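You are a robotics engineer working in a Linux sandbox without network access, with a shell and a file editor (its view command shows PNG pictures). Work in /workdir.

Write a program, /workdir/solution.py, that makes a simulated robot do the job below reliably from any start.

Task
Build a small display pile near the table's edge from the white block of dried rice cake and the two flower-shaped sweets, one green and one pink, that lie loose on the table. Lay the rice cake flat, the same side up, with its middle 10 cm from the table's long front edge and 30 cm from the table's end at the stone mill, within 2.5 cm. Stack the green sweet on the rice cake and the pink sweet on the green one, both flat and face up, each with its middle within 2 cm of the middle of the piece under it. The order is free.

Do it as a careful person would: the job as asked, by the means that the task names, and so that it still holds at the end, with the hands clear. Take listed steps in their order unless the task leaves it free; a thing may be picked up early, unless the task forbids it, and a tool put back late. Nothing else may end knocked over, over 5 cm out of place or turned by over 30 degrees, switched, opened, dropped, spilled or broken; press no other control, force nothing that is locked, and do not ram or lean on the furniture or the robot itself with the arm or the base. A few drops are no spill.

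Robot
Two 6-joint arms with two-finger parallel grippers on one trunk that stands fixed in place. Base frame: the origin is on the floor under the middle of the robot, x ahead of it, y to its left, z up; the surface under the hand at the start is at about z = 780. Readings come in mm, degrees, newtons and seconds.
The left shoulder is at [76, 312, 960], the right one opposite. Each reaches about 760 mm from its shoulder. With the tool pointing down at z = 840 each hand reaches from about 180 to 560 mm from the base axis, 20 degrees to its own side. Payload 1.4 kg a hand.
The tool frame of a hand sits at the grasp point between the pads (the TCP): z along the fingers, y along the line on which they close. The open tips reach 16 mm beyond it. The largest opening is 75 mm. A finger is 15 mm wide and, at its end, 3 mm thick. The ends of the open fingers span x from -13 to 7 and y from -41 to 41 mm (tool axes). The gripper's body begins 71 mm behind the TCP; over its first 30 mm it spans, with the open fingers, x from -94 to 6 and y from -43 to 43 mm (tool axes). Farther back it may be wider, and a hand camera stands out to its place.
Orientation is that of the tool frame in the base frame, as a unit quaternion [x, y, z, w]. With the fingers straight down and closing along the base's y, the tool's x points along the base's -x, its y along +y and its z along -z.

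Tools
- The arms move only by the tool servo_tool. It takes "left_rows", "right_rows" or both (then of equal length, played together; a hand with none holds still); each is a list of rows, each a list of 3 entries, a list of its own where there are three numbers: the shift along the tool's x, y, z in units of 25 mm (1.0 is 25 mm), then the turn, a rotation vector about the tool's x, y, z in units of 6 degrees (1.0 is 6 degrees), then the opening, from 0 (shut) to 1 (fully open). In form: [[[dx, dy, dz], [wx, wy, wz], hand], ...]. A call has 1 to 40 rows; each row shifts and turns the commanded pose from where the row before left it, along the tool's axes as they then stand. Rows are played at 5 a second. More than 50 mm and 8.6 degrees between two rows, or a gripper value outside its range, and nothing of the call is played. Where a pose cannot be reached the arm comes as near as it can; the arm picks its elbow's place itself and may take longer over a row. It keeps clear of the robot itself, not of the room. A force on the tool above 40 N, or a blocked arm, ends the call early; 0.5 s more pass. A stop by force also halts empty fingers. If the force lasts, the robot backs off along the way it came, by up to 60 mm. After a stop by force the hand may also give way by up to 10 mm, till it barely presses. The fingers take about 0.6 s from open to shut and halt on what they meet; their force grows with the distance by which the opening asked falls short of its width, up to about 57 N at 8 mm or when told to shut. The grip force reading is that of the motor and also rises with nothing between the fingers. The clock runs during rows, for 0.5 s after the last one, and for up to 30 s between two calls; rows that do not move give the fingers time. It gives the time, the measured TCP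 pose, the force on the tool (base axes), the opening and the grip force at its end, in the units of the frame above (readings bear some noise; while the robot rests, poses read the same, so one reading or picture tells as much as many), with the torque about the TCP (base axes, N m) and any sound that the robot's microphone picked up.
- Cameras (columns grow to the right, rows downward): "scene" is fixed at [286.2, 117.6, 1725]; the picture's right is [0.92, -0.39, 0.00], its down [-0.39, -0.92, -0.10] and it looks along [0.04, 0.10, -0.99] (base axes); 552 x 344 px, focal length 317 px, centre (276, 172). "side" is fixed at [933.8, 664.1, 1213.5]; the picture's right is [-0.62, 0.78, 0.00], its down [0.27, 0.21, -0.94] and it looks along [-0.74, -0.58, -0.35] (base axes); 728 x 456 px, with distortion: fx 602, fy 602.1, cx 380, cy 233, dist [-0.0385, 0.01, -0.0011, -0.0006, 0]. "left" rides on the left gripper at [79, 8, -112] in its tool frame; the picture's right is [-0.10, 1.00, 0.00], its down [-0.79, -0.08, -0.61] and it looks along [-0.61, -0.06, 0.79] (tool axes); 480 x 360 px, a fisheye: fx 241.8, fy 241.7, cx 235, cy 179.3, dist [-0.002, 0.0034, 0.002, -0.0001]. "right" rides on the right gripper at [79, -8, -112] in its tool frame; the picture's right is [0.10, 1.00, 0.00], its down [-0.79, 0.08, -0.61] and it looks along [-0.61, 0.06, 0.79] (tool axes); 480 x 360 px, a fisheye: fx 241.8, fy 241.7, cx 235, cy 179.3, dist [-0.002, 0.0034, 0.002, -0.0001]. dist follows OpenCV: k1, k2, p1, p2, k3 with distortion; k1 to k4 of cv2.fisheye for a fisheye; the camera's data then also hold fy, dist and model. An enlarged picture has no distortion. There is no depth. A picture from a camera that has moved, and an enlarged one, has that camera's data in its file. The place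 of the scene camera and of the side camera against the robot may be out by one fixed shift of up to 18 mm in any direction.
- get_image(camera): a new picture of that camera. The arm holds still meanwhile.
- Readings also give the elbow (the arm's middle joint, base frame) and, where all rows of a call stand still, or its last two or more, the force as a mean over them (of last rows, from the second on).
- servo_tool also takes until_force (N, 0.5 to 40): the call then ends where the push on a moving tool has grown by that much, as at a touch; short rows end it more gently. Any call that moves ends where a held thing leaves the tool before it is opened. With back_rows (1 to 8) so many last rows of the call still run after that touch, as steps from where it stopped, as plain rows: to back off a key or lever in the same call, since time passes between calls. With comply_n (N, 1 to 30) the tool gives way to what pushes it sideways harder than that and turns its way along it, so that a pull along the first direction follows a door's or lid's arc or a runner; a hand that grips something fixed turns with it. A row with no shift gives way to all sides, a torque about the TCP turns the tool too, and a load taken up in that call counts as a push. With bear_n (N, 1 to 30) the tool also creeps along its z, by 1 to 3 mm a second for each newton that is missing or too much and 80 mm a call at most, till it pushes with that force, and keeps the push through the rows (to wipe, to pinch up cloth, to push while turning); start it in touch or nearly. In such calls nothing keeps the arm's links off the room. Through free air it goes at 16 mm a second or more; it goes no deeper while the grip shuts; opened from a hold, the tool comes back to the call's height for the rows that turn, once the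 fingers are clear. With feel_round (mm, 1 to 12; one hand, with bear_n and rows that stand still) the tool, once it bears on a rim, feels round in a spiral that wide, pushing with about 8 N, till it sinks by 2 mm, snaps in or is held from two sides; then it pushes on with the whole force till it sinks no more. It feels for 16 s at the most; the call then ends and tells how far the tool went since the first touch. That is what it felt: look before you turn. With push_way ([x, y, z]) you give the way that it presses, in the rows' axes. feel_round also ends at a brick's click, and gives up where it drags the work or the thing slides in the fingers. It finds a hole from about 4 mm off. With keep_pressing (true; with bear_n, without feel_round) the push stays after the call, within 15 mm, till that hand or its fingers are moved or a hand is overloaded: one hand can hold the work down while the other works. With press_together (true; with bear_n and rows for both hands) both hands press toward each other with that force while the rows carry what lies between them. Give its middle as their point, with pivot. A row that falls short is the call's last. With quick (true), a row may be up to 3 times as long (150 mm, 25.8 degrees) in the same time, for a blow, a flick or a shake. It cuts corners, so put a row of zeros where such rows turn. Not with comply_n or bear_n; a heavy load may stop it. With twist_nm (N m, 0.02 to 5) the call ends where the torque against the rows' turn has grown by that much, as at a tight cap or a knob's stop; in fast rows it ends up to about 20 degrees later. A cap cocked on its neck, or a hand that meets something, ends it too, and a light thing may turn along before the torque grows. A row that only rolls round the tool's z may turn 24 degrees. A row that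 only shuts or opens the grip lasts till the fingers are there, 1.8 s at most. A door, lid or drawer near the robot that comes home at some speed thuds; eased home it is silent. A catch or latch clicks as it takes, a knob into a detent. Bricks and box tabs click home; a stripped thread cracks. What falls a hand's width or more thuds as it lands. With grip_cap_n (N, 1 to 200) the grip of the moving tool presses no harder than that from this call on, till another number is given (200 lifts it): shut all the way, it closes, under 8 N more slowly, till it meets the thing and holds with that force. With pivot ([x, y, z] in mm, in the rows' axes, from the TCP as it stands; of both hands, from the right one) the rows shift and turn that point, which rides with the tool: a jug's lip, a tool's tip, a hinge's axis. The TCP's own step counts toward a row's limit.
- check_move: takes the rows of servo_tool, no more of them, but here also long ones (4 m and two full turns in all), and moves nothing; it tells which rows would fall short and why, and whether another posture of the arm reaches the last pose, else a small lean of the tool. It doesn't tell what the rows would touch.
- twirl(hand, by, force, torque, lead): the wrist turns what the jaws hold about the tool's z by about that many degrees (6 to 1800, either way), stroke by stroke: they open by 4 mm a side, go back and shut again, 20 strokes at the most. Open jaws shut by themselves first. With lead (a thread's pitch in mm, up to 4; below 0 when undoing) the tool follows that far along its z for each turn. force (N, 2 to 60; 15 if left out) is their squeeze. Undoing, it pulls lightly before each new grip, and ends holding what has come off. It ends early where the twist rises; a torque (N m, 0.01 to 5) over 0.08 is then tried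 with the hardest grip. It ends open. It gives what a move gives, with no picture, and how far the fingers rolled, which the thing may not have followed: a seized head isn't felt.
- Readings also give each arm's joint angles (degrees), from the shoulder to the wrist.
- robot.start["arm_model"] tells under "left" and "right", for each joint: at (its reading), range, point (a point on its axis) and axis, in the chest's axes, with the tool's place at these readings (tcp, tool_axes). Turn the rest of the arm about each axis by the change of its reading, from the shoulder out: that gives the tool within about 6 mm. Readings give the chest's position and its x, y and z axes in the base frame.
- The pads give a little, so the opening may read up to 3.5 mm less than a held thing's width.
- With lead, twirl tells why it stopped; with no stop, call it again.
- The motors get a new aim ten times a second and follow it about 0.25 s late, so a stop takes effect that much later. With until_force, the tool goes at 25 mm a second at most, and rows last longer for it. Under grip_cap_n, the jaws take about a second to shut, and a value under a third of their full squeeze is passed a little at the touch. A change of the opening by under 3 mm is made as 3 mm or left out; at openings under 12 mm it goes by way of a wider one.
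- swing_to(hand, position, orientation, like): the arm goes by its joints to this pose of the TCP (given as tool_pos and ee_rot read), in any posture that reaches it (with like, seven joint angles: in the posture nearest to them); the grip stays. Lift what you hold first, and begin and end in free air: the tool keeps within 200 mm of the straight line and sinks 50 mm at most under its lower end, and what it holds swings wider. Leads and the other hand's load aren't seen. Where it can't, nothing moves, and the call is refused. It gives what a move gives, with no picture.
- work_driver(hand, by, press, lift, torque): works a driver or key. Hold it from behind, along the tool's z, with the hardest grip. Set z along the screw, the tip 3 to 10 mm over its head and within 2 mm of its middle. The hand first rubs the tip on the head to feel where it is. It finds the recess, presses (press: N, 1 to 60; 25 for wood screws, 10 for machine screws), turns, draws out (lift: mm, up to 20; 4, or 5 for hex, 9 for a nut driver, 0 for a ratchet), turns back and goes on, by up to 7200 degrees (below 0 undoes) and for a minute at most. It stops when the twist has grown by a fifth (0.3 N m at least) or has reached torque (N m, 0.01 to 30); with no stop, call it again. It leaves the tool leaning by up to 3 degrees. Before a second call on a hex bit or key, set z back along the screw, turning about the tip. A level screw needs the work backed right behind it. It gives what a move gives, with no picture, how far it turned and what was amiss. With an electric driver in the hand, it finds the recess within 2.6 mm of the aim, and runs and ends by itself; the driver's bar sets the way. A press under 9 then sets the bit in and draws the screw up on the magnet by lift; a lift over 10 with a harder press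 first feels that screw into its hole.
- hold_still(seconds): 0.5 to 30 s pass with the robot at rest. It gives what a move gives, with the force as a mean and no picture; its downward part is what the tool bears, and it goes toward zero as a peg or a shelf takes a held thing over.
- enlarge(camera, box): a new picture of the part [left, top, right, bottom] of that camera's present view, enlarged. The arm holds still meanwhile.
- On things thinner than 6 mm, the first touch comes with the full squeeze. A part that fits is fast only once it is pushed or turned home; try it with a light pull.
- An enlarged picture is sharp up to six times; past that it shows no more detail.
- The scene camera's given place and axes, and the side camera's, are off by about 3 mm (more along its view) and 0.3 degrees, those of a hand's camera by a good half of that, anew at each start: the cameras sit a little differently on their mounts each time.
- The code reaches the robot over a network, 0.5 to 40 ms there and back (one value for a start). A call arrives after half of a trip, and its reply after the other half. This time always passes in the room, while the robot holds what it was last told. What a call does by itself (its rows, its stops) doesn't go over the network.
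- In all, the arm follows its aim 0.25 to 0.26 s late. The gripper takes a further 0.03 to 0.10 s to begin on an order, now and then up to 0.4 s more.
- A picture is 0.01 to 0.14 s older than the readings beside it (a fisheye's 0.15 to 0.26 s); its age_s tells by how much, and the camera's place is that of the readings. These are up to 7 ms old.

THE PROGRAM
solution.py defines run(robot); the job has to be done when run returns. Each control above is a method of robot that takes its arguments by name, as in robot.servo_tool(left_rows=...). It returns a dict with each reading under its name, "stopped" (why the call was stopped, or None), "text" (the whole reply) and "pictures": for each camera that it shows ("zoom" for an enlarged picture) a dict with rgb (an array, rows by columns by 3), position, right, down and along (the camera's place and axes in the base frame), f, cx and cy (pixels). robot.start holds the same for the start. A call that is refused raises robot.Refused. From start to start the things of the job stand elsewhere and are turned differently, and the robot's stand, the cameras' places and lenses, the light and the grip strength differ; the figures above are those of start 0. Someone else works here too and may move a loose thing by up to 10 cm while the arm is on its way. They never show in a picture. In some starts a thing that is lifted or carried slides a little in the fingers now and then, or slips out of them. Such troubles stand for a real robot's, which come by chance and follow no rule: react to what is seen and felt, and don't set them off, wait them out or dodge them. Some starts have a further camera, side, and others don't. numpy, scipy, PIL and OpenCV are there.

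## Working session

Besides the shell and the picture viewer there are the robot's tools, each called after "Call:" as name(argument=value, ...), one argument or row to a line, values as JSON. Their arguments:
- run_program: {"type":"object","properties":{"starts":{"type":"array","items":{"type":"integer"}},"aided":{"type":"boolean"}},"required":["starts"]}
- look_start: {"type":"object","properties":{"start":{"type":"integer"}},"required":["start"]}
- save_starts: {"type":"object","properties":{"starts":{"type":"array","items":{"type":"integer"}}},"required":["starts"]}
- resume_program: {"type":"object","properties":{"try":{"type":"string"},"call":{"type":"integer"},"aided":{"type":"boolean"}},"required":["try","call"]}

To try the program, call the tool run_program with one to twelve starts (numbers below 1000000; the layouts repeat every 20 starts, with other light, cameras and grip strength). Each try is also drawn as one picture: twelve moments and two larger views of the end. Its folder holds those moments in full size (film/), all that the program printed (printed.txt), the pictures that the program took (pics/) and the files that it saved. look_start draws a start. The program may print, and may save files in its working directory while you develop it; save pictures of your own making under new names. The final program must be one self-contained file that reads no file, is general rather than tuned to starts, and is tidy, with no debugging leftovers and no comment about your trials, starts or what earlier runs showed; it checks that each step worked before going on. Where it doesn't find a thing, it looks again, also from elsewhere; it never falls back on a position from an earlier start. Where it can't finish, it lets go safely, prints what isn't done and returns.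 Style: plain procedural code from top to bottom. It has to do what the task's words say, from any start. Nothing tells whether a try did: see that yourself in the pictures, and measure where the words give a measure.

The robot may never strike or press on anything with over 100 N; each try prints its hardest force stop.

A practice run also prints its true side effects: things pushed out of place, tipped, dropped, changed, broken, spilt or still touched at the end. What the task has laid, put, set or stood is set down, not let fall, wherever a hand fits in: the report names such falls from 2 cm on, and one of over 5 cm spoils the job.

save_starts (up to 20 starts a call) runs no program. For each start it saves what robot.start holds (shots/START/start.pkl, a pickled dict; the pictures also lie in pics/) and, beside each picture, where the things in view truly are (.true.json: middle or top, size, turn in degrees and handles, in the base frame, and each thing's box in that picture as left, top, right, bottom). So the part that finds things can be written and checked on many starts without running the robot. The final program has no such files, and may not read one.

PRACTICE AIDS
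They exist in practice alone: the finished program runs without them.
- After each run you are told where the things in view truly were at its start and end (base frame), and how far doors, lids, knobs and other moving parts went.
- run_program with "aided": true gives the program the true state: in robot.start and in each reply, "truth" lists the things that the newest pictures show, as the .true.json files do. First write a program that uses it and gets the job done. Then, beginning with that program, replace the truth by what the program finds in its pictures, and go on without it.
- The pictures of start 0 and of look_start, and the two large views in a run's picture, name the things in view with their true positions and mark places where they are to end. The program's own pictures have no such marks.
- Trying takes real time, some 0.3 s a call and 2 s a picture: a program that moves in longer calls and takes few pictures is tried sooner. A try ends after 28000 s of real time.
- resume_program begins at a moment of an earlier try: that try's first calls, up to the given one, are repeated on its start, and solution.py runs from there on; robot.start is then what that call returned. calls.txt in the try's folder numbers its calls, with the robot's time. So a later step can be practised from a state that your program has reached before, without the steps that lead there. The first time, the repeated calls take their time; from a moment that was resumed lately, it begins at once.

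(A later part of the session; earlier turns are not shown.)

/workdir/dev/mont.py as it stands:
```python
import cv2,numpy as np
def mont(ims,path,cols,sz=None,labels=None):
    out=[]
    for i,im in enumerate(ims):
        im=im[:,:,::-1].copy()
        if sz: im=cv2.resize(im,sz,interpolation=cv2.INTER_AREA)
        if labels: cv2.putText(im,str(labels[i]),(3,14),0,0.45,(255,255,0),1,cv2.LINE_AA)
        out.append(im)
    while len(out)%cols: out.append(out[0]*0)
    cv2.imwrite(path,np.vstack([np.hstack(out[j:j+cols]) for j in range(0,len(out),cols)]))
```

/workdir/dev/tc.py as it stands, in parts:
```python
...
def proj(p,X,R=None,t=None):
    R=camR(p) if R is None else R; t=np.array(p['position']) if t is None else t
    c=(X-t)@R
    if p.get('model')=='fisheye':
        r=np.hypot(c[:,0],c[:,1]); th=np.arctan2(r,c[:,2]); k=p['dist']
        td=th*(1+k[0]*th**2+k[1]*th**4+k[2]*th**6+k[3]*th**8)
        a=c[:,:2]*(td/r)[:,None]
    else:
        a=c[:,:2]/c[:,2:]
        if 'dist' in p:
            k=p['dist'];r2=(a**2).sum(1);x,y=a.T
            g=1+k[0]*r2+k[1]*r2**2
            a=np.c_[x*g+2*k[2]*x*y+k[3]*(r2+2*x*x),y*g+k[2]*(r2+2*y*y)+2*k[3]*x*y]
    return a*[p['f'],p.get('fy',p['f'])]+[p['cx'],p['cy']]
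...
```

View /workdir/pics/a.png

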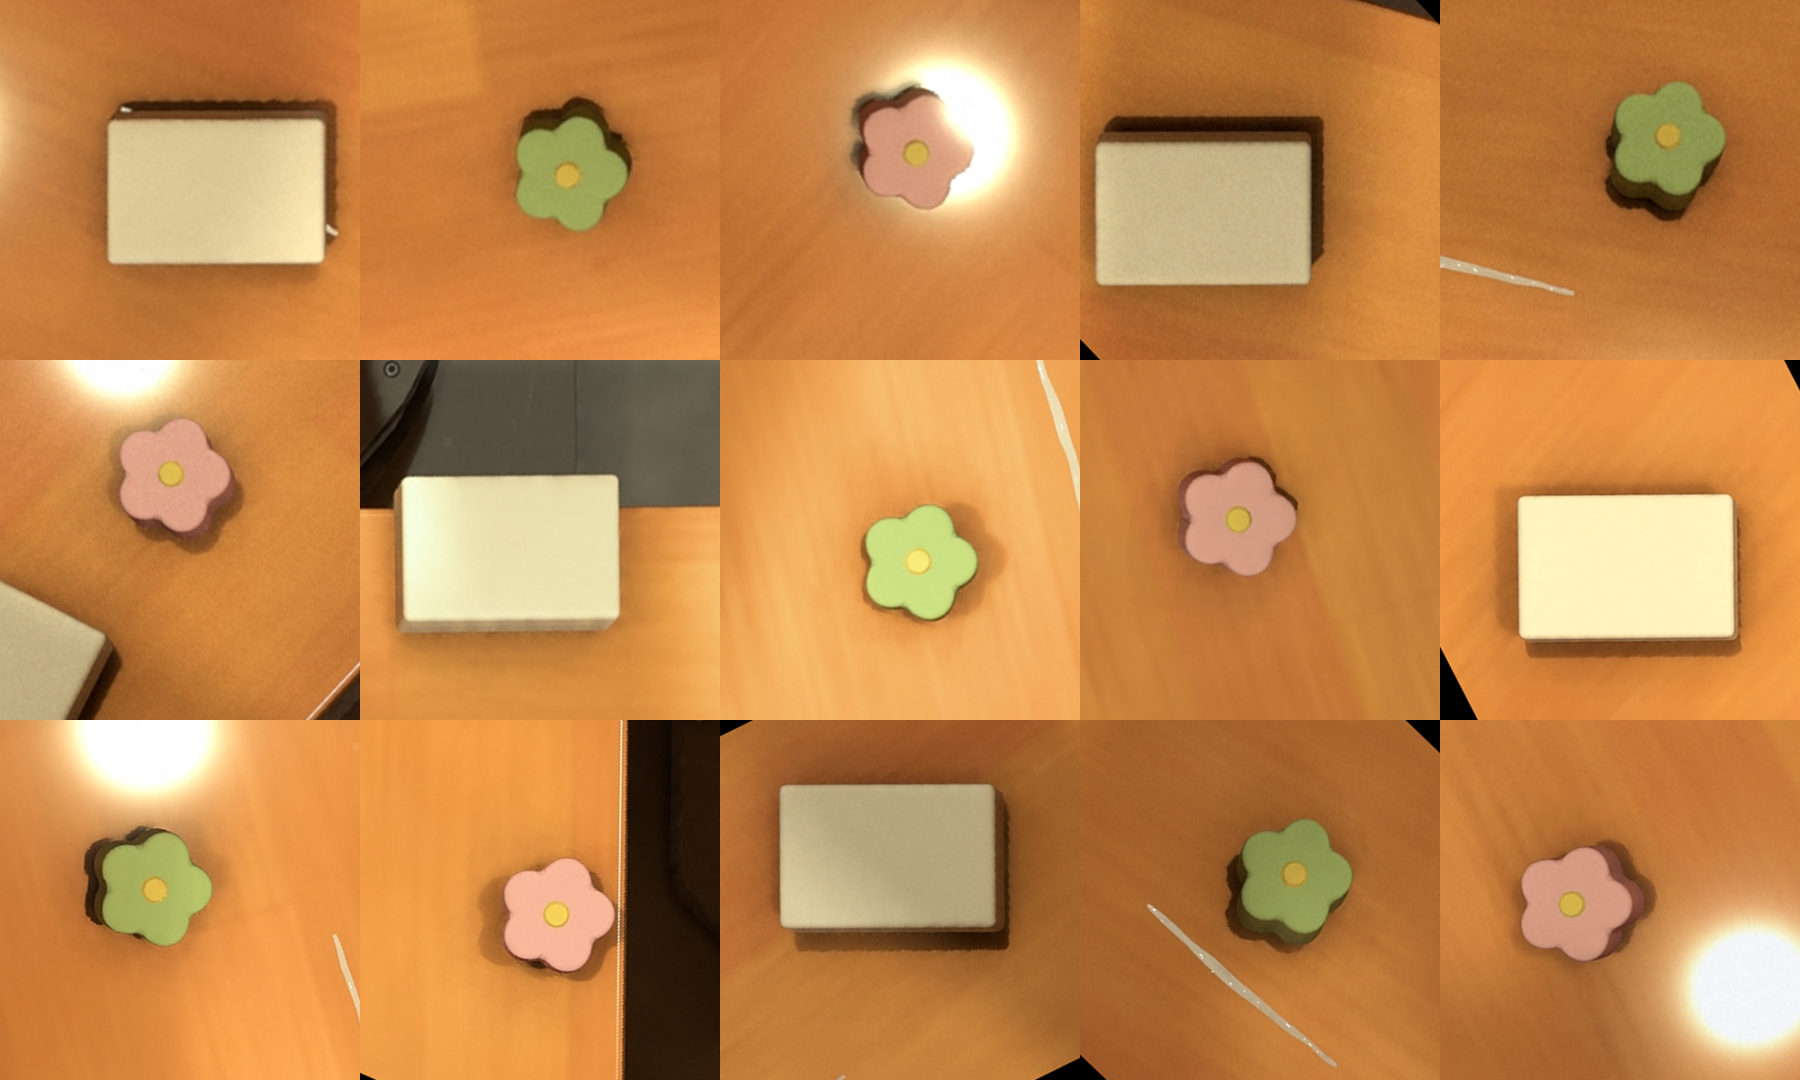

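```bash
cd /workdir; cat > dev/vis.py <<'E'
import cv2
import numpy as np
from scipy.spatial.transform import Rotation

TABLE_Z = 780.0
UP = np.array([0.0, 0.0, 1.0])
HEIGHT = {"cake": 15.0, "green": 12.0, "pink": 12.0}
SYMMETRY = {"cake": 180.0, "green": 72.0, "pink": 72.0}
PETAL_AT, PETAL_RADIUS, DOT_RADIUS = 9.3, 7.2, 3.5
BEVEL=0.3


def turn(vector_deg):
    return Rotation.from_rotvec(vector_deg, degrees=True).as_matrix()


def turn_of(matrix):
    return Rotation.from_matrix(matrix).as_rotvec(degrees=True)


def unit(angles_deg):
    a = np.radians(angles_deg)
    return np.stack([np.cos(a), np.sin(a), 0 * a], -1)


def make_view(picture):
    view = dict(picture)
    u, _, v = np.linalg.svd(np.array([picture["right"], picture["down"], picture["along"]], float).T)
    view["axes"] = u @ v
    view["position"] = np.array(picture["position"], float)
    log = np.log(cv2.GaussianBlur(picture["rgb"].astype(np.float32), (0, 0), 0.8) + 10)
    view["tint"] = np.dstack([log[..., 0] - log[..., 1], log[..., 1] - log[..., 2], 0.25 * log.mean(2)])
    return view


def project(view, points):
    c = (points - view["position"]) @ view["axes"]
    r = np.hypot(c[..., 0], c[..., 1]) + 1e-9
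    k = view.get("dist", np.zeros(4))
    if view.get("model") == "fisheye":
        a = np.arctan2(r, c[..., 2])
        a = a * (1 + k[0] * a**2 + k[1] * a**4 + k[2] * a**6 + k[3] * a**8)
    else:
        a = np.minimum(r / np.maximum(c[..., 2], 1e-3), 2.0)
        a = a * (1 + k[0] * a**2 + k[1] * a**4)
    return c[..., :2] * (a / r)[..., None] * [view["f"], view.get("fy", view["f"])] + [view["cx"], view["cy"]]


def sample(image, pixels):
    grid = (pixels - 0.5).astype(np.float32).reshape(-1, pixels.shape[-2], 2)
    out = cv2.remap(image, grid, None, cv2.INTER_LINEAR, borderMode=cv2.BORDER_REPLICATE)
    return out.reshape(pixels.shape[:-1] + image.shape[2:])


def in_picture(view, pixels, margin=2):
    size = np.array(view["rgb"].shape[1::-1])
    return np.all((pixels > margin) & (pixels < size - margin), -1)


def outline(name):
    """Points and outward normals round a piece, in its own frame."""
    if name == "cake":
        points, normals = [], []
        for side, (out, half) in enumerate([(30, 18), (20, 28), (30, 18), (20, 28)]):
            along = np.linspace(-half, half, half + 1)[:, None]
            points.append(unit(90.0 * side) * out + unit(90.0 * side + 90) * along)
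            normals.append(unit(90.0 * side) + 0 * along)
        return np.vstack(points), np.vstack(normals)
    petals = np.repeat(np.arange(5) * 72.0, 17)
    normals = unit(petals + np.tile(np.linspace(-72, 72, 17), 5))
    return unit(petals) * PETAL_AT + normals * PETAL_RADIUS, normals


def edges(name, eye=None):
    """The edges of a piece that show from a point given in its frame: points and directions."""
    points, normals = outline(name)
    rims = [(points - BEVEL * normals + UP * (HEIGHT[name] - BEVEL), normals)]
    if name != "cake":
        ring = unit(np.arange(0, 360, 24.0))
        rims.append((ring * DOT_RADIUS + UP * (HEIGHT[name] + 0.5), ring))
    if eye is not None:
        sight = eye - points
        facing = np.sum(normals * sight, 1) > 0.3 * np.linalg.norm(sight, axis=1)
        rims.append(((points - BEVEL * normals + UP * BEVEL)[facing], normals[facing]))
    return np.vstack([r[0] for r in rims]), np.cross(UP, np.vstack([r[1] for r in rims]))


def plan_grid(centre, half, step, z):
    """A square of points on a level plane; rows run along x, columns along y."""
    ticks = np.arange(-half, half + step / 2, step)
    x, y = np.meshgrid(centre[0] + ticks, centre[1] + ticks, indexing="ij")
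    return np.dstack([x, y, np.full_like(x, z)])


def candidates(view, name, foot, reach, step, count):
    """Likely poses of a piece near a place, from matching its outline in a plan view."""
    grid = plan_grid(foot, reach + 40, step, foot[2] + HEIGHT[name])
    pixels = project(view, grid)
    blur = max(0.3, 0.5 * np.linalg.norm(pixels[len(grid) // 2, len(grid) // 2] - pixels[len(grid) // 2, len(grid) // 2 + 1]))
    plan = sample(cv2.GaussianBlur(view["tint"], (0, 0), blur), pixels)
    gx, gy = np.gradient(plan, step, axis=(0, 1))
    xx, yy, xy = (gx * gx).sum(2), (gy * gy).sum(2), (gx * gy).sum(2)
    weight = in_picture(view, pixels) / (xx + yy + 0.025**2)
    field = [cv2.GaussianBlur((f * weight).astype(np.float32), (0, 0), 0.8 / step) for f in (xx - yy, 2 * xy)]
    points, directions = edges(name)
    half = int(38 / step)
    best, best_yaw = np.full(grid.shape[:2], -1.0), np.zeros(grid.shape[:2])
    for yaw in np.arange(0, SYMMETRY[name], 6.0):
        spin = turn(UP * yaw)
        cells = np.round((points @ spin.T)[:, :2] / step).astype(int) + half
        d = directions @ spin.T
        score = 0
        for f, w in zip(field, (d[:, 1]**2 - d[:, 0]**2, -2 * d[:, 0] * d[:, 1])):
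            kernel = np.zeros((2 * half + 1, 2 * half + 1), np.float32)
            np.add.at(kernel, tuple(cells.T), w / len(w))
            score = score + cv2.filter2D(f, -1, kernel, borderType=cv2.BORDER_CONSTANT)
        best_yaw[score > best] = yaw
        best = np.maximum(best, score)
    best[np.linalg.norm(grid[..., :2] - foot[:2], axis=2) > reach] = -1
    found = []
    for _ in range(count):
        i, j = np.unravel_index(best.argmax(), best.shape)
        found.append((grid[i, j] - UP * HEIGHT[name], turn(UP * best_yaw[i, j]),best[i,j]))
        best[np.linalg.norm(grid - grid[i, j], axis=2) < 6] = -1
    return found


def fit_piece(view, name, foot, axes, lean=4.0, rise=15.0):
    """Pull a piece's model onto the edges in a picture; lean and rise say how far it may stray."""
    first_z, first_up = foot[2], axes[:, 2]
    scale = view["f"] / np.linalg.norm(foot - view["position"])
    tint = cv2.GaussianBlur(view["tint"], (0, 0), max(0.3, 0.15 * scale))
    for width in (3.0, 2.5, 2.0, 1.5, 1.2, 1.0, 0.8, 0.6, 0.6):
        points, directions = edges(name, (view["position"] - foot) @ axes)
        arms = points @ axes.T
        pixels = project(view, foot + arms)
        along = project(view, foot + arms + 0.1 * directions @ axes.T) - pixels
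        normals = along[:, ::-1] * [1, -1] / np.linalg.norm(along, axis=1, keepdims=True)
        span = max(1.2, width * scale)
        offsets = np.linspace(-1.5 * span, 1.5 * span, 31)
        lines = pixels[:, None] + offsets[:, None] * normals[:, None]
        across = sample(tint, lines + 0.7 * normals[:, None]) - sample(tint, lines - 0.7 * normals[:, None])
        side = 0.7 * normals[:, None, ::-1] * [1, -1]
        lengthwise = sample(tint, lines + side) - sample(tint, lines - side)
        strength = np.maximum(np.linalg.norm(across, axis=2) - np.linalg.norm(lengthwise, axis=2), 0)
        peak = (strength * np.exp(-0.5 * (offsets / span)**2)).argmax(1)
        near = strength**2 * (np.abs(offsets - offsets[peak, None]) <= max(1.0, 0.3 * scale)) + 1e-12
        shift = (near * offsets).sum(1) / near.sum(1)
        contrast = strength[np.arange(len(peak)), peak]
        trust = contrast**2 / (contrast**2 + 0.02**2) * in_picture(view, pixels)
        moves = [np.broadcast_to(e, arms.shape) for e in np.eye(3)] + [np.radians(np.cross(e, arms)) for e in np.eye(3)]
        slopes = np.stack([((project(view, foot + arms + 0.1 * m) - pixels) * normals).sum(1) * 10 for m in moves], 1)
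        noise = 0.5 + 0.25 * width * scale
        prior = np.diag([0.02, 0.02, 1 / rise, 1 / lean, 1 / lean, 0.05])**2
        back = np.r_[0, 0, first_z - foot[2], np.degrees(np.cross(axes[:, 2], first_up))[:2], 0]
        step = np.zeros(6)
        for k in range(4):
            miss = (shift - slopes @ step) / (span * (0.8 if k < 2 else 0.5))
            weights = trust / (1 + miss**2)**2 / noise**2 / 4
            step = np.linalg.solve(slopes.T @ (slopes * weights[:, None]) + prior, slopes.T @ (weights * shift) + prior @ back)
        foot, axes = foot + step[:3], turn(step[3:]) @ axes
    support = float(np.mean(trust * np.exp(-0.5 * ((shift - slopes @ step) / max(0.6, 0.35 * scale))**2)))
    rim = outline(name)[0]
    face = np.vstack([rim * 0.5, rim * 0.75]) + UP * HEIGHT[name]
    colour = np.median(sample(view["tint"], project(view, foot + face @ axes.T)), 0)
    return {"name": name, "foot": foot, "axes": axes, "support": support, "colour": colour}


def draw(view,piece,im=None,col=(0,255,255)):
    if im is None: im=(255*(view['rgb']/255.)**0.6).astype(np.uint8)
    P,_=edges(piece['name'],(view['position']-piece['foot'])@piece['axes'])
    for u in project(view,piece['foot']+P@piece['axes'].T): cv2.circle(im,tuple(np.round((u-.5)*8).astype(int)),9,col,-1,cv2.LINE_AA,3)
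    return im
E
cat > dev/t1.py <<'E'
import sys;sys.path.insert(0,'/workdir/dev')
from mont import *
from vis import *
import pickle,time
np.set_printoptions(suppress=True,linewidth=200)
S=[0,1,2,3,5,8,10,11,12,15,17,19]
ims=[];lab=[];out=[]
for s in S:
    L=pickle.load(open(f'/workdir/runs/003_start{s}/log.pkl','rb'))
    T0=[t for t in L[0]['truth'] if 'cake' in t['name'] or 'sweet' in t['name']]
    for e in L:
        if e['tag'].startswith('hover') and e['zoom']:
            i=int(e['tag'][5]);name=['cake','green','pink'][i]
            now=[t for t in e['truth'] if t['name']==T0[i]['name']]
            t=min(now,key=lambda t:np.linalg.norm(np.array(t['centre'])-T0[i]['centre']))
            c=np.r_[t['centre'][:2],780.]
            v=make_view(e['pic']);t0=time.time()
            C=candidates(v,name,c,40,0.7,4)
            F=[fit_piece(v,name,a,b) for a,b,_ in C]
            k=int(np.argmax([f['support'] for f in F]));f=F[k]
            ims.append(draw(v,f));lab.append(f"{s} {e['tag'][5:]} {f['support']:.2f}")
            # true camera from the fit
            yaw=np.degrees(np.arctan2(f['axes'][1,0],f['axes'][0,0]));per=SYMMETRY[name]
            Rt=turn(UP*(yaw+(t['yaw']-yaw+per/2)%per-per/2))
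            E=Rt@f['axes'].T
            h=e['cam'];tcp=np.array(e['read'][h+'_tool_pos']);Q=Rotation.from_quat(e['read'][h+'_ee_rot']).as_matrix()
            dt=c+E@(tcp-f['foot'])-tcp
            out.append(f"{s} {h[0]} {e['tag'][5:]} k{k} sc{C[k][2]:.2f} sup{f['support']:.2f} rotT {(Q.T@turn_of(E)).round(1)} dTCP {dt.round(1)} ab {f['colour'][:2].round(2)}")
print('\n'.join(out));print(time.time()-t0)
mont(ims,'/workdir/pics/a.png',12,(160,160),lab)
E
python3 dev/t1.py
```

```text
0 l 0_70 k0 sc0.67 sup0.73 rotT [ 2.4  2.  -0.3] dTCP [-0.   6.8 -7.4] ab [0.27 0.39]
0 l 0_35 k2 sc0.45 sup0.78 rotT [ 2.   1.8 -0.2] dTCP [ 0.1  5.4 -5.4] ab [0.28 0.42]
0 r 1_70 k0 sc0.65 sup0.82 rotT [ 0.7  3.5 -2.9] dTCP [ 4.8 -4.4 -7. ] ab [0.06 0.66]
0 r 1_35 k0 sc0.65 sup0.79 rotT [-2.   1.5 -3.2] dTCP [ 6.  -6.8 -7.5] ab [0.06 0.65]
0 l 2_70 k0 sc0.62 sup0.79 rotT [-2.1  2.3 -0.7] dTCP [ 1.3  9.8 -9.8] ab [0.47 0.25]
0 l 2_35 k0 sc0.61 sup0.80 rotT [-1.6  3.5 -0.1] dTCP [ 1.2 11.4 -9.4] ab [0.49 0.27]
1 l 0_70 k0 sc0.74 sup0.80 rotT [-1.3  3.   2.3] dTCP [ 7.3  6.2 -2.6] ab [0.22 0.35]
1 l 0_35 k0 sc0.76 sup0.77 rotT [-1.5  2.8  2.6] dTCP [8.9 4.2 1.8] ab [0.18 0.29]
1 r 1_70 k0 sc0.72 sup0.80 rotT [ 0.4 -2.4 -1.8] dTCP [ 1.9 -0.3 -2.4] ab [0.11 0.73]
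1 r 1_35 k0 sc0.71 sup0.75 rotT [ 0.7 -0.9 -1.6] dTCP [ 2.9 -0.1 -1.7] ab [0.11 0.71]
1 r 2_70 k0 sc0.83 sup0.94 rotT [ 2.3  1.1 -0.9] dTCP [ 3.7  3.8 -3.1] ab [0.36 0.16]
1 r 2_35 k0 sc0.79 sup0.90 rotT [ 2.1  1.2 -0.8] dTCP [ 2.9  2.4 -3.1] ab [0.35 0.16]
2 l 0_70 k0 sc0.66 sup0.73 rotT [2.5 2.5 1.9] dTCP [ 4.4 10.4 -0.1] ab [0.24 0.33]
2 l 0_35 k0 sc0.65 sup0.83 rotT [ 2.1 -0.1  1.6] dTCP [ 3.  12.7 -3.2] ab [0.22 0.32]
2 r 1_70 k0 sc0.76 sup0.85 rotT [-0.7  1.9  2.2] dTCP [0.7 5.8 1. ] ab [-0.06  0.57]
2 r 1_35 k0 sc0.75 sup0.85 rotT [-1.   1.9  2.1] dTCP [-0.3  4.4  1.3] ab [-0.06  0.58]
2 r 2_70 k0 sc0.79 sup0.82 rotT [-1.9 -1.2  1.7] dTCP [-4.4  1.1 -3.3] ab [0.49 0.28]
2 r 2_35 k0 sc0.72 sup0.81 rotT [-0.5 -1.   1.9] dTCP [-4.6  1.9 -3.4] ab [0.48 0.26]
3 l 0_70 k1 sc0.58 sup0.85 rotT [2.4 6.7 0.6] dTCP [10.1  8.7 -0.9] ab [0.05 0.21]
3 l 0_35 k0 sc0.79 sup0.81 rotT [ 3.6 -0.1  0.8] dTCP [-19.4  10.6   4.3] ab [0.06 0.22]
3 l 1_70 k0 sc0.65 sup0.79 rotT [-0.8 -2.  -0.2] dTCP [-3.6 -2.9  4.2] ab [-0.04  0.57]
3 l 1_35 k0 sc0.52 sup0.76 rotT [-0.7 -1.   0.3] dTCP [-3.2 -3.2  6.2] ab [-0.04  0.55]
3 l 2_70 k0 sc0.75 sup0.92 rotT [-0.5 -1.4  1.2] dTCP [-0.9 -5.   0.7] ab [0.28 0.13]
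3 l 2_35 k0 sc0.72 sup0.90 rotT [-1.1 -1.5  1. ] dTCP [-2.2 -4.9  1.1] ab [0.29 0.12]
5 l 0_70 k0 sc0.85 sup0.83 rotT [1.  0.6 1.6] dTCP [-1.9  4.3 -2. ] ab [0.21 0.32]
5 l 0_35 k0 sc0.84 sup0.86 rotT [0.9 1.2 1.2] dTCP [-1.5  4.5 -0.7] ab [0.19 0.3 ]
5 l 1_70 k0 sc0.73 sup0.86 rotT [0.4 2.7 1.4] dTCP [ 4.   0.9 -2.4] ab [-0.01  0.58]
5 l 1_35 k0 sc0.69 sup0.85 rotT [-0.2  2.8  1.3] dTCP [ 2.8  1.  -1.6] ab [-0.01  0.57]
5 r 2_70 k0 sc0.69 sup0.92 rotT [2.3 5.9 2.2] dTCP [ 1.1 -7.1 -5.3] ab [0.32 0.13]
5 r 2_35 k0 sc0.60 sup0.88 rotT [1.8 6.5 2.2] dTCP [ 1.4 -8.1 -4.2] ab [0.32 0.12]
8 l 0_70 k1 sc0.47 sup0.83 rotT [-2.5 -4.1  0.1] dTCP [ -0.3 -10.    3.6] ab [0.09 0.32]
8 l 0_35 k1 sc0.25 sup0.37 rotT [ -0.7   0.1 -10.1] dTCP [-22.2  20.4  -2.6] ab [0.42 0.75]
8 l 1_70 k0 sc0.62 sup0.85 rotT [-1.1 -3.7  0.2] dTCP [ -4.7 -11.2   5.5] ab [-0.06  0.63]
8 l 1_35 k0 sc0.50 sup0.86 rotT [-1.9 -3.1 -0. ] dTCP [ -5.7 -10.5   5.7] ab [-0.07  0.63]
8 r 2_70 k0 sc0.68 sup0.81 rotT [-1.6  1.6 -2. ] dTCP [  4.4 -13.1  -6.8] ab [0.54 0.34]
8 r 2_35 k0 sc0.65 sup0.79 rotT [ 0.4  1.  -1.7] dTCP [  3.4 -11.6  -6.7] ab [0.53 0.3 ]
10 l 0_70 k0 sc0.79 sup0.81 rotT [ 0.   1.2 -1.2] dTCP [ 1.3  5.5 -3.7] ab [0.05 0.18]
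10 l 0_35 k0 sc0.66 sup0.70 rotT [ 1.1  1.4 -1. ] dTCP [ 1.4  6.9 -0.8] ab [0.09 0.27]
10 r 1_70 k0 sc0.80 sup0.87 rotT [ 2.3  4.3 -2. ] dTCP [ 7.6 -7.8 -0.9] ab [-0.08  0.52]
10 r 1_35 k0 sc0.75 sup0.86 rotT [ 3.2  5.  -2.1] dTCP [ 6.9 -8.4  0.8] ab [-0.1  0.5]
10 r 2_70 k0 sc0.72 sup0.78 rotT [ 0.5  1.3 -2.6] dTCP [ 12.6 -15.   -2.8] ab [0.49 0.29]
10 r 2_35 k0 sc0.74 sup0.81 rotT [ 1.  1. -2.] dTCP [ 10.7 -12.6  -2.6] ab [0.46 0.25]
11 l 0_70 k2 sc0.43 sup0.96 rotT [-3.2 -0.1  4.2] dTCP [ 8.2 -8.9  1.1] ab [0.04 0.17]
11 l 0_35 k0 sc0.79 sup0.90 rotT [-3.1  0.3  4.4] dTCP [  8.4 -10.2   1.1] ab [0.21 0.31]
11 l 1_70 k0 sc0.74 sup0.89 rotT [-2.7  0.   3.9] dTCP [ 9.9 -8.7  2.5] ab [-0.1   0.48]
11 l 1_35 k0 sc0.70 sup0.90 rotT [-3.5  0.7  4.1] dTCP [ 8.6 -7.7  3.2] ab [-0.11  0.47]
11 l 2_70 k0 sc0.77 sup0.94 rotT [-2.2 -0.8  4.1] dTCP [ 8.6 -9.8  0.3] ab [0.33 0.1 ]
11 l 2_35 k0 sc0.67 sup0.88 rotT [-2.  -0.7  3.9] dTCP [ 8.  -9.1  0.6] ab [0.32 0.08]
12 l 0_70 k1 sc0.63 sup0.82 rotT [ 3.1  8.8 -1. ] dTCP [-4.2 -7.  -3.4] ab [0.09 0.25]
12 l 0_35 k0 sc0.74 sup0.80 rotT [ 2.8 -0.3 -0.7] dTCP [-1.   7.8 -0.1] ab [0.14 0.26]
12 r 1_70 k0 sc0.71 sup0.76 rotT [ 0.3 -0.4 -1.4] dTCP [ 0.3 -1.  -4.5] ab [0.07 0.69]
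12 r 1_35 k0 sc0.70 sup0.77 rotT [ 0.6  0.4 -1.2] dTCP [ 0.2 -0.6 -3.6] ab [0.07 0.69]
12 r 2_70 k0 sc0.77 sup0.90 rotT [ 0.8  1.2 -1.2] dTCP [ 4.  -0.8 -5.9] ab [0.35 0.16]
12 r 2_35 k0 sc0.68 sup0.84 rotT [ 1.1  1.7 -1.2] dTCP [ 2.6 -1.3 -4.6] ab [0.37 0.16]
15 l 0_70 k0 sc0.84 sup0.83 rotT [-1.2 -0.6  1.7] dTCP [ 1.2  4.4 -4.5] ab [0.11 0.27]
15 l 0_35 k0 sc0.79 sup0.77 rotT [-0.7 -0.4  1.8] dTCP [ 0.8  4.2 -3.8] ab [0.1  0.26]
15 r 1_70 k0 sc0.74 sup0.81 rotT [-0.2  3.5  1. ] dTCP [  2.1 -12.8  -4.2] ab [0.06 0.67]
15 r 1_35 k0 sc0.64 sup0.76 rotT [-2.3  2.9  0.6] dTCP [  3.1 -15.   -6.6] ab [0.08 0.69]
15 r 2_70 k0 sc0.58 sup0.81 rotT [-1.2  2.7  0.6] dTCP [  6.8 -22.6 -10. ] ab [0.49 0.32]
15 r 2_35 k0 sc0.51 sup0.76 rotT [-0.6  5.2 -0. ] dTCP [  8.3 -21.1  -7.9] ab [0.5  0.32]
17 l 0_70 k0 sc0.82 sup0.90 rotT [-3.2 -1.5  2. ] dTCP [ 0.2 -6.   0.9] ab [0.05 0.25]
17 l 0_35 k0 sc0.73 sup0.80 rotT [-3.8  1.6  1.9] dTCP [-1.5 -5.5  4.8] ab [0.11 0.28]
17 r 1_70 k0 sc0.78 sup0.90 rotT [ 0.9  1.4 -0.3] dTCP [ 5.6  1.5 -5.4] ab [-0.1   0.57]
17 r 1_35 k0 sc0.75 sup0.89 rotT [ 1.7  1.8 -0.2] dTCP [ 4.7  1.4 -3.6] ab [-0.1   0.57]
17 l 2_70 k0 sc0.71 sup0.68 rotT [-1.2 -2.9  2.2] dTCP [-3.4 -6.7  3. ] ab [0.43 0.27]
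17 l 2_35 k0 sc0.64 sup0.71 rotT [-1.2 -3.9  2.5] dTCP [-2.4 -6.7 -1.1] ab [0.45 0.3 ]
19 l 0_70 k2 sc0.44 sup0.85 rotT [-0.   7.1 -7.8] dTCP [17.1 32.4 -3.3] ab [0.1  0.31]
19 l 0_35 k0 sc0.59 sup0.69 rotT [-0.   4.5 -3.6] dTCP [ 8.2  1.8 -1.4] ab [0.1  0.31]
19 l 1_70 k0 sc0.75 sup0.80 rotT [-0.1  0.3 -1.7] dTCP [ 1.  -1.7 -0.6] ab [-0.04  0.63]
19 l 1_35 k0 sc0.75 sup0.82 rotT [-0.2  1.  -1.2] dTCP [ 1.4 -1.7 -1.1] ab [-0.04  0.62]
19 r 2_70 k0 sc0.72 sup0.74 rotT [ 0.4  2.5 -0.5] dTCP [  8.7 -15.8  -5.6] ab [0.47 0.28]
19 r 2_35 k0 sc0.69 sup0.70 rotT [ 1.3  2.8 -0.3] dTCP [  7.2 -14.7  -4.6] ab [0.48 0.29]
0.14324307441711426
```

View /workdir/pics/a.png

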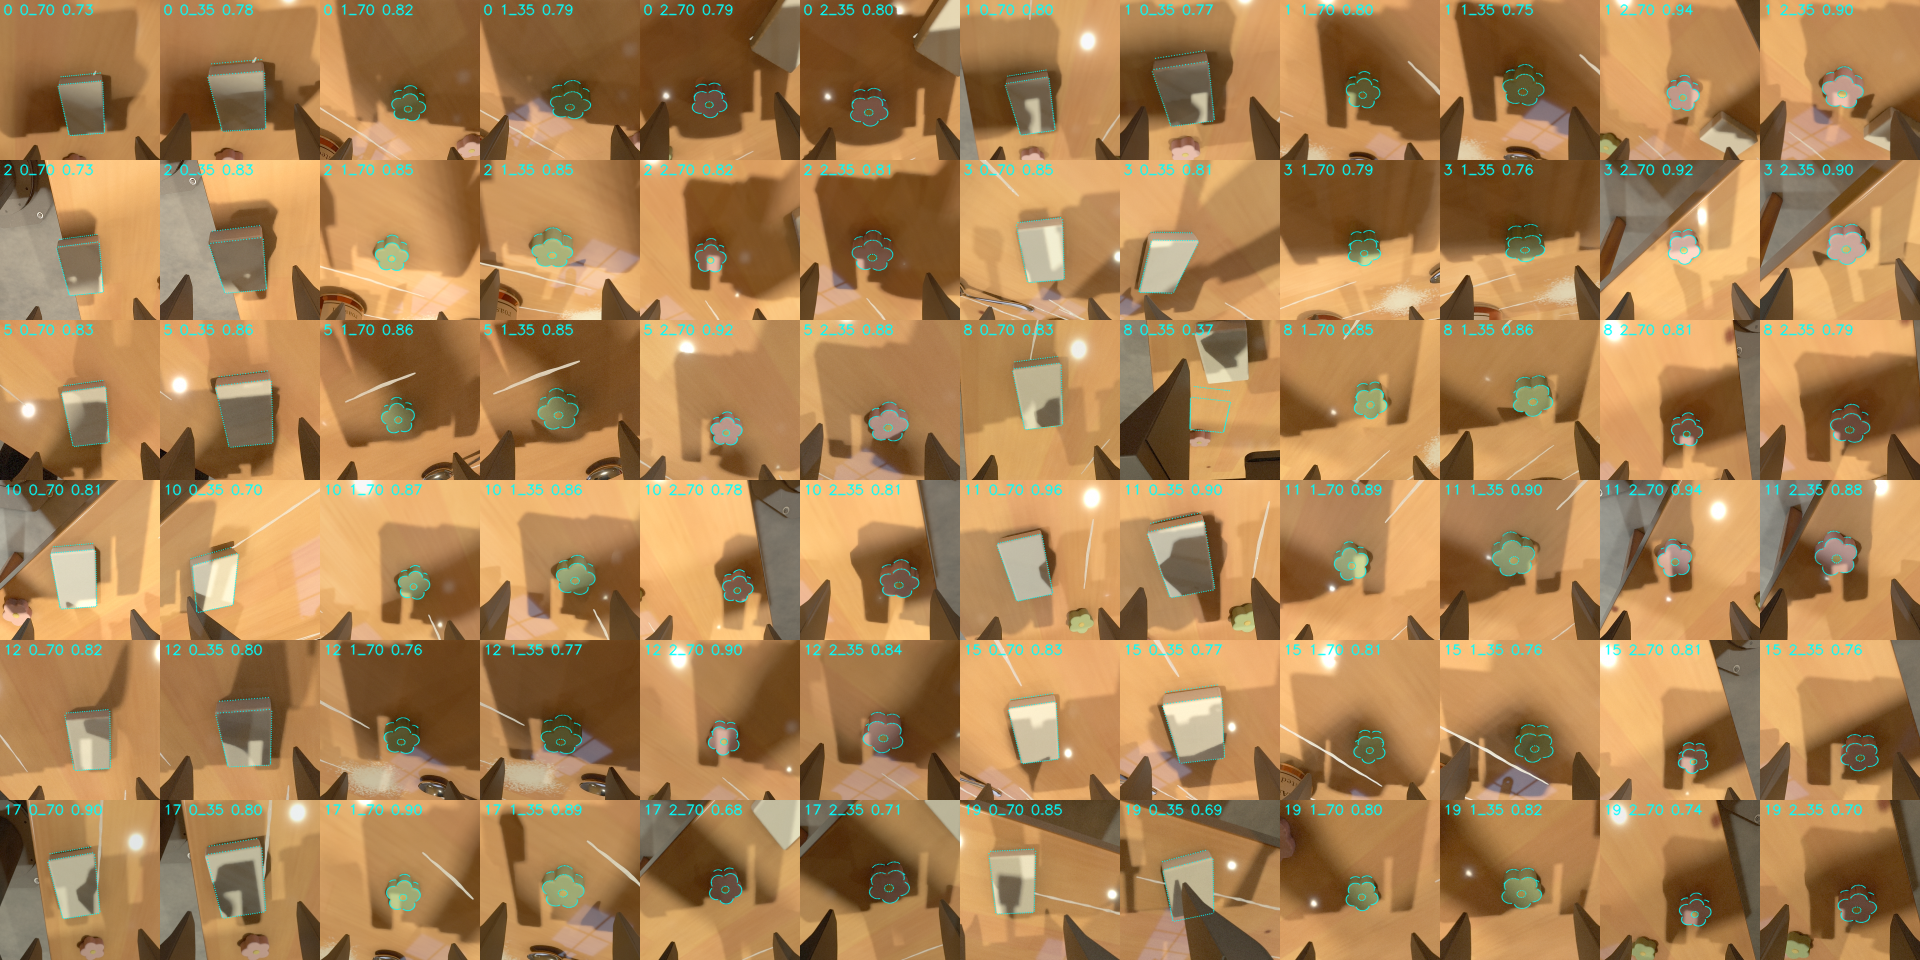

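```bash
cd /workdir; python3 - <<'E'
s=open('dev/vis.py').read()
a=s.index('def edges(');b=s.index('def plan_grid')
s=s[:a]+'''def edges(name, eye):
    """The edges of a piece that show from a point given in its frame: points and directions."""
    points, normals = outline(name)
    sight = eye - points
    facing = np.degrees(np.arctan2(np.sum(normals * sight, 1), sight[:, 2]))
    slope = np.radians(np.where(facing < 0, -facing, np.minimum(45, 4 * facing)))[:, None]
    top = points + UP * HEIGHT[name] + BEVEL * (normals * (np.cos(slope) - 1) + UP * (np.sin(slope) - 1))
    rims = [(top, normals), ((points + 0.3 * BEVEL * (UP - normals))[facing > 8], normals[facing > 8])]
    if name != "cake":
        ring = unit(np.arange(0, 360, 24.0))
        rims.append((ring * DOT_RADIUS + UP * (HEIGHT[name] + 0.5), ring))
    return np.vstack([r[0] for r in rims]), np.cross(UP, np.vstack([r[1] for r in rims]))


'''+s[b:]
s=s.replace("BEVEL=0.3","BEVEL = 1.0")
s=s.replace('''    points, directions = edges(name)
    half = int(38 / step)
''','''    half = int(50 / step)
    eye = view["position"] - foot
''').replace('''        cells = np.round((points @ spin.T)[:, :2] / step).astype(int) + half
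''','''        points, directions = edges(name, eye @ spin)
        points = points @ spin.T
        points += (eye - points) * (HEIGHT[name] - points[:, 2:]) / (eye[2] - points[:, 2:])
        cells = np.clip(np.round(points[:, :2] / step).astype(int), -half, half) + half
''').replace("reach + 40","reach + 45")
s=s.replace('''"colour": colour}''','''"colour": colour,"res":(shift - slopes @ step)/scale,"trust":trust}''')
open('dev/vis.py','w').write(s)
E
cat > dev/t2.py <<'E'
import sys;sys.path.insert(0,'/workdir/dev')
import vis
from vis import *
import pickle,time
np.set_printoptions(suppress=True,linewidth=200)
S=[0,1,2,3,5,8,10,11,12,15,17,19]
D=[]
for s in S:
    L=pickle.load(open(f'/workdir/runs/003_start{s}/log.pkl','rb'))
    T0=[t for t in L[0]['truth'] if 'cake' in t['name'] or 'sweet' in t['name']]
    for e in L:
        if e['zoom']:
            i=int(e['tag'][5]);name=['cake','green','pink'][i]
            now=[t for t in e['truth'] if t['name']==T0[i]['name']]
            t=min(now,key=lambda t:np.linalg.norm(np.array(t['centre'])-T0[i]['centre']))
            c=np.r_[t['centre'][:2],780.]
            v=make_view(e['pic'])
            f=max([fit_piece(v,name,a,b) for a,b,_ in candidates(v,name,c,40,0.7,3)],key=lambda f:f['support'])
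            if f['support']>0.6: D.append((s,e['tag'],e['cam'],v,f,c))
def ev(tag):
    out={}
    F=[fit_piece(v,f['name'],f['foot'],turn(UP*np.degrees(np.arctan2(f['axes'][1,0],f['axes'][0,0]))) if cam=='scene' else f['axes'],lean=0.3 if cam=='scene' else 4,rise=100) for s,t,cam,v,f,c in D]
    r=''
    for nm in('cake','green','pink'):
        h=[f for f,d in zip(F,D) if f['name']==nm and d[2]!='scene']
        z=[f['foot'][2]-780 for f,d in zip(F,D) if f['name']==nm and d[2]=='scene']
        r+=f" | {nm} sup {np.mean([f['support'] for f in h]):.3f} res {np.mean([np.minimum(np.abs(f['res']),.4).mean() for f in h]):.3f} handz {np.mean([f['foot'][2]-780 for f in h]):.1f} scenez {np.median(z):.1f}"
    print(tag,r);return F
F=ev('base')
for nm in('green','pink'):
    R=np.array([f['res'][:85].reshape(5,17) for f,d in zip(F,D) if f['name']==nm and d[2]!='scene']);print(np.median(R,(0,1)).round(2))
    print('dot',np.median([f['res'][-15:] for f,d in zip(F,D) if f['name']==nm and d[2]!='scene']).round(2),'bottom',np.median(np.concatenate([f['res'][85:-15] for f,d in zip(F,D) if f['name']==nm and d[2]!='scene'])).round(2))
for s in S: print(s,[round(float(f['foot'][2]-780),1) for f,d in zip(F,D) if d[0]==s and d[2]=='scene'])
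for b in(0.5,1.5,2): vis.BEVEL=b;ev(f'bevel{b}')
vis.BEVEL=1
for pa,pr in((9,7.5),(9.6,6.9),(8.7,7.8)): vis.PETAL_AT,vis.PETAL_RADIUS=pa,pr;ev(f'{pa},{pr}')
E
python3 dev/t2.py
```

```text
base  | cake sup 0.819 res 0.127 handz -0.4 scenez 7.0 | green sup 0.832 res 0.133 handz 0.7 scenez -4.8 | pink sup 0.830 res 0.129 handz 3.9 scenez -4.2
[-0.05 -0.01  0.02  0.03  0.04 -0.01 -0.   -0.03 -0.04 -0.03 -0.01 -0.01  0.02  0.01  0.01  0.02 -0.02]
dot -0.15 bottom 0.02
[-0.04  0.    0.05  0.04  0.02  0.01  0.01 -0.01 -0.02 -0.03 -0.   -0.    0.02  0.04  0.04  0.   -0.03]
dot -0.06 bottom -0.01
0 [14.1, 4.2, -11.7]
1 [2.6, -0.0, -3.7]
2 [7.2, -4.4, 5.7]
3 [15.1, -8.0, -7.4]
5 [1.3, -2.7, 0.6]
8 [-0.1, -6.2, -4.8]
10 [8.9, -5.3, -1.3]
11 [-1.4, -8.4, -5.9]
12 [6.5, -3.3, 1.9]
15 [12.3, -17.2, -4.7]
17 [6.8, -1.2, -2.5]
19 [26.2, -13.9, -6.7]
bevel0.5  | cake sup 0.805 res 0.127 handz -0.9 scenez 3.7 | green sup 0.819 res 0.142 handz -0.9 scenez -10.6 | pink sup 0.825 res 0.134 handz 2.2 scenez -8.5
bevel1.5  | cake sup 0.840 res 0.121 handz 0.1 scenez 8.0 | green sup 0.835 res 0.131 handz 2.2 scenez 1.6 | pink sup 0.824 res 0.133 handz 5.5 scenez 1.6
bevel2  | cake sup 0.864 res 0.112 handz 0.7 scenez 12.3 | green sup 0.827 res 0.137 handz 3.9 scenez 9.1 | pink sup 0.807 res 0.145 handz 7.1 scenez 7.5
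9,7.5  | cake sup 0.819 res 0.127 handz -0.4 scenez 7.0 | green sup 0.819 res 0.141 handz 0.1 scenez -8.2 | pink sup 0.817 res 0.139 handz 3.4 scenez -7.6
9.6,6.9  | cake sup 0.819 res 0.127 handz -0.4 scenez 7.0 | green sup 0.828 res 0.137 handz 1.2 scenez -1.4 | pink sup 0.827 res 0.132 handz 4.4 scenez -0.1
8.7,7.8  | cake sup 0.819 res 0.127 handz -0.4 scenez 7.0 | green sup 0.797 res 0.158 handz -0.5 scenez -10.7 | pink sup 0.794 res 0.155 handz 2.8 scenez -11.1
```

```bash
cd /workdir; python3 - <<'E'
import sys;sys.path.insert(0,'/workdir/dev')
from mont import *
from vis import *
import pickle
ims=[];lab=[]
np.set_printoptions(suppress=True,linewidth=200)
for i in range(20):
    s=pickle.load(open(f'/workdir/shots/{i}/start.pkl','rb'))
    for h in('left',):
        v=make_view(s['pictures'][h]);p=np.array(s[h+'_tool_pos']);Q=Rotation.from_quat(s[h+'_ee_rot']).as_matrix()
        if i<6: print(i,h,((v['position']-p)@Q).round(1),(v['axes'][:,2]@Q).round(3),v['f'],v['cx'],v['cy'],v['dist'])
        im=cv2.resize(v['rgb'][125:185,150:330],None,fx=2.5,fy=2.5,interpolation=cv2.INTER_CUBIC)
        for y in(-37.5,37.5):
          for x,z in((0,16),(-6,16),(0,0)):
            u=(project(v,p+Q@np.array([x,y,z]))-[150,125])*2.5
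            cv2.circle(im,tuple(u.astype(int)),2,(0,255,255),-1)
        ims.append(im);lab.append(i)
mont(ims,'/workdir/pics/a.png',4,None,lab)
E
```

```text
0 left [  78.1    8.  -111.9] [-0.608 -0.06   0.791] 241.8 235.0 179.3 [-0.002   0.0034  0.002  -0.0001]
1 left [  80.     6.9 -112.1] [-0.608 -0.06   0.791] 241.8 235.0 179.3 [-0.002   0.0034  0.002  -0.0001]
2 left [  79.4    7.2 -112. ] [-0.609 -0.061  0.791] 241.8 235.0 179.3 [-0.002   0.0034  0.002  -0.0001]
3 left [  78.7    8.2 -112.1] [-0.609 -0.06   0.791] 241.8 235.0 179.3 [-0.002   0.0034  0.002  -0.0001]
4 left [  78.4    8.  -112.2] [-0.609 -0.06   0.791] 241.8 235.0 179.3 [-0.002   0.0034  0.002  -0.0001]
5 left [  79.4    7.  -112.4] [-0.61  -0.059  0.79 ] 241.8 235.0 179.3 [-0.002   0.0034  0.002  -0.0001]
```

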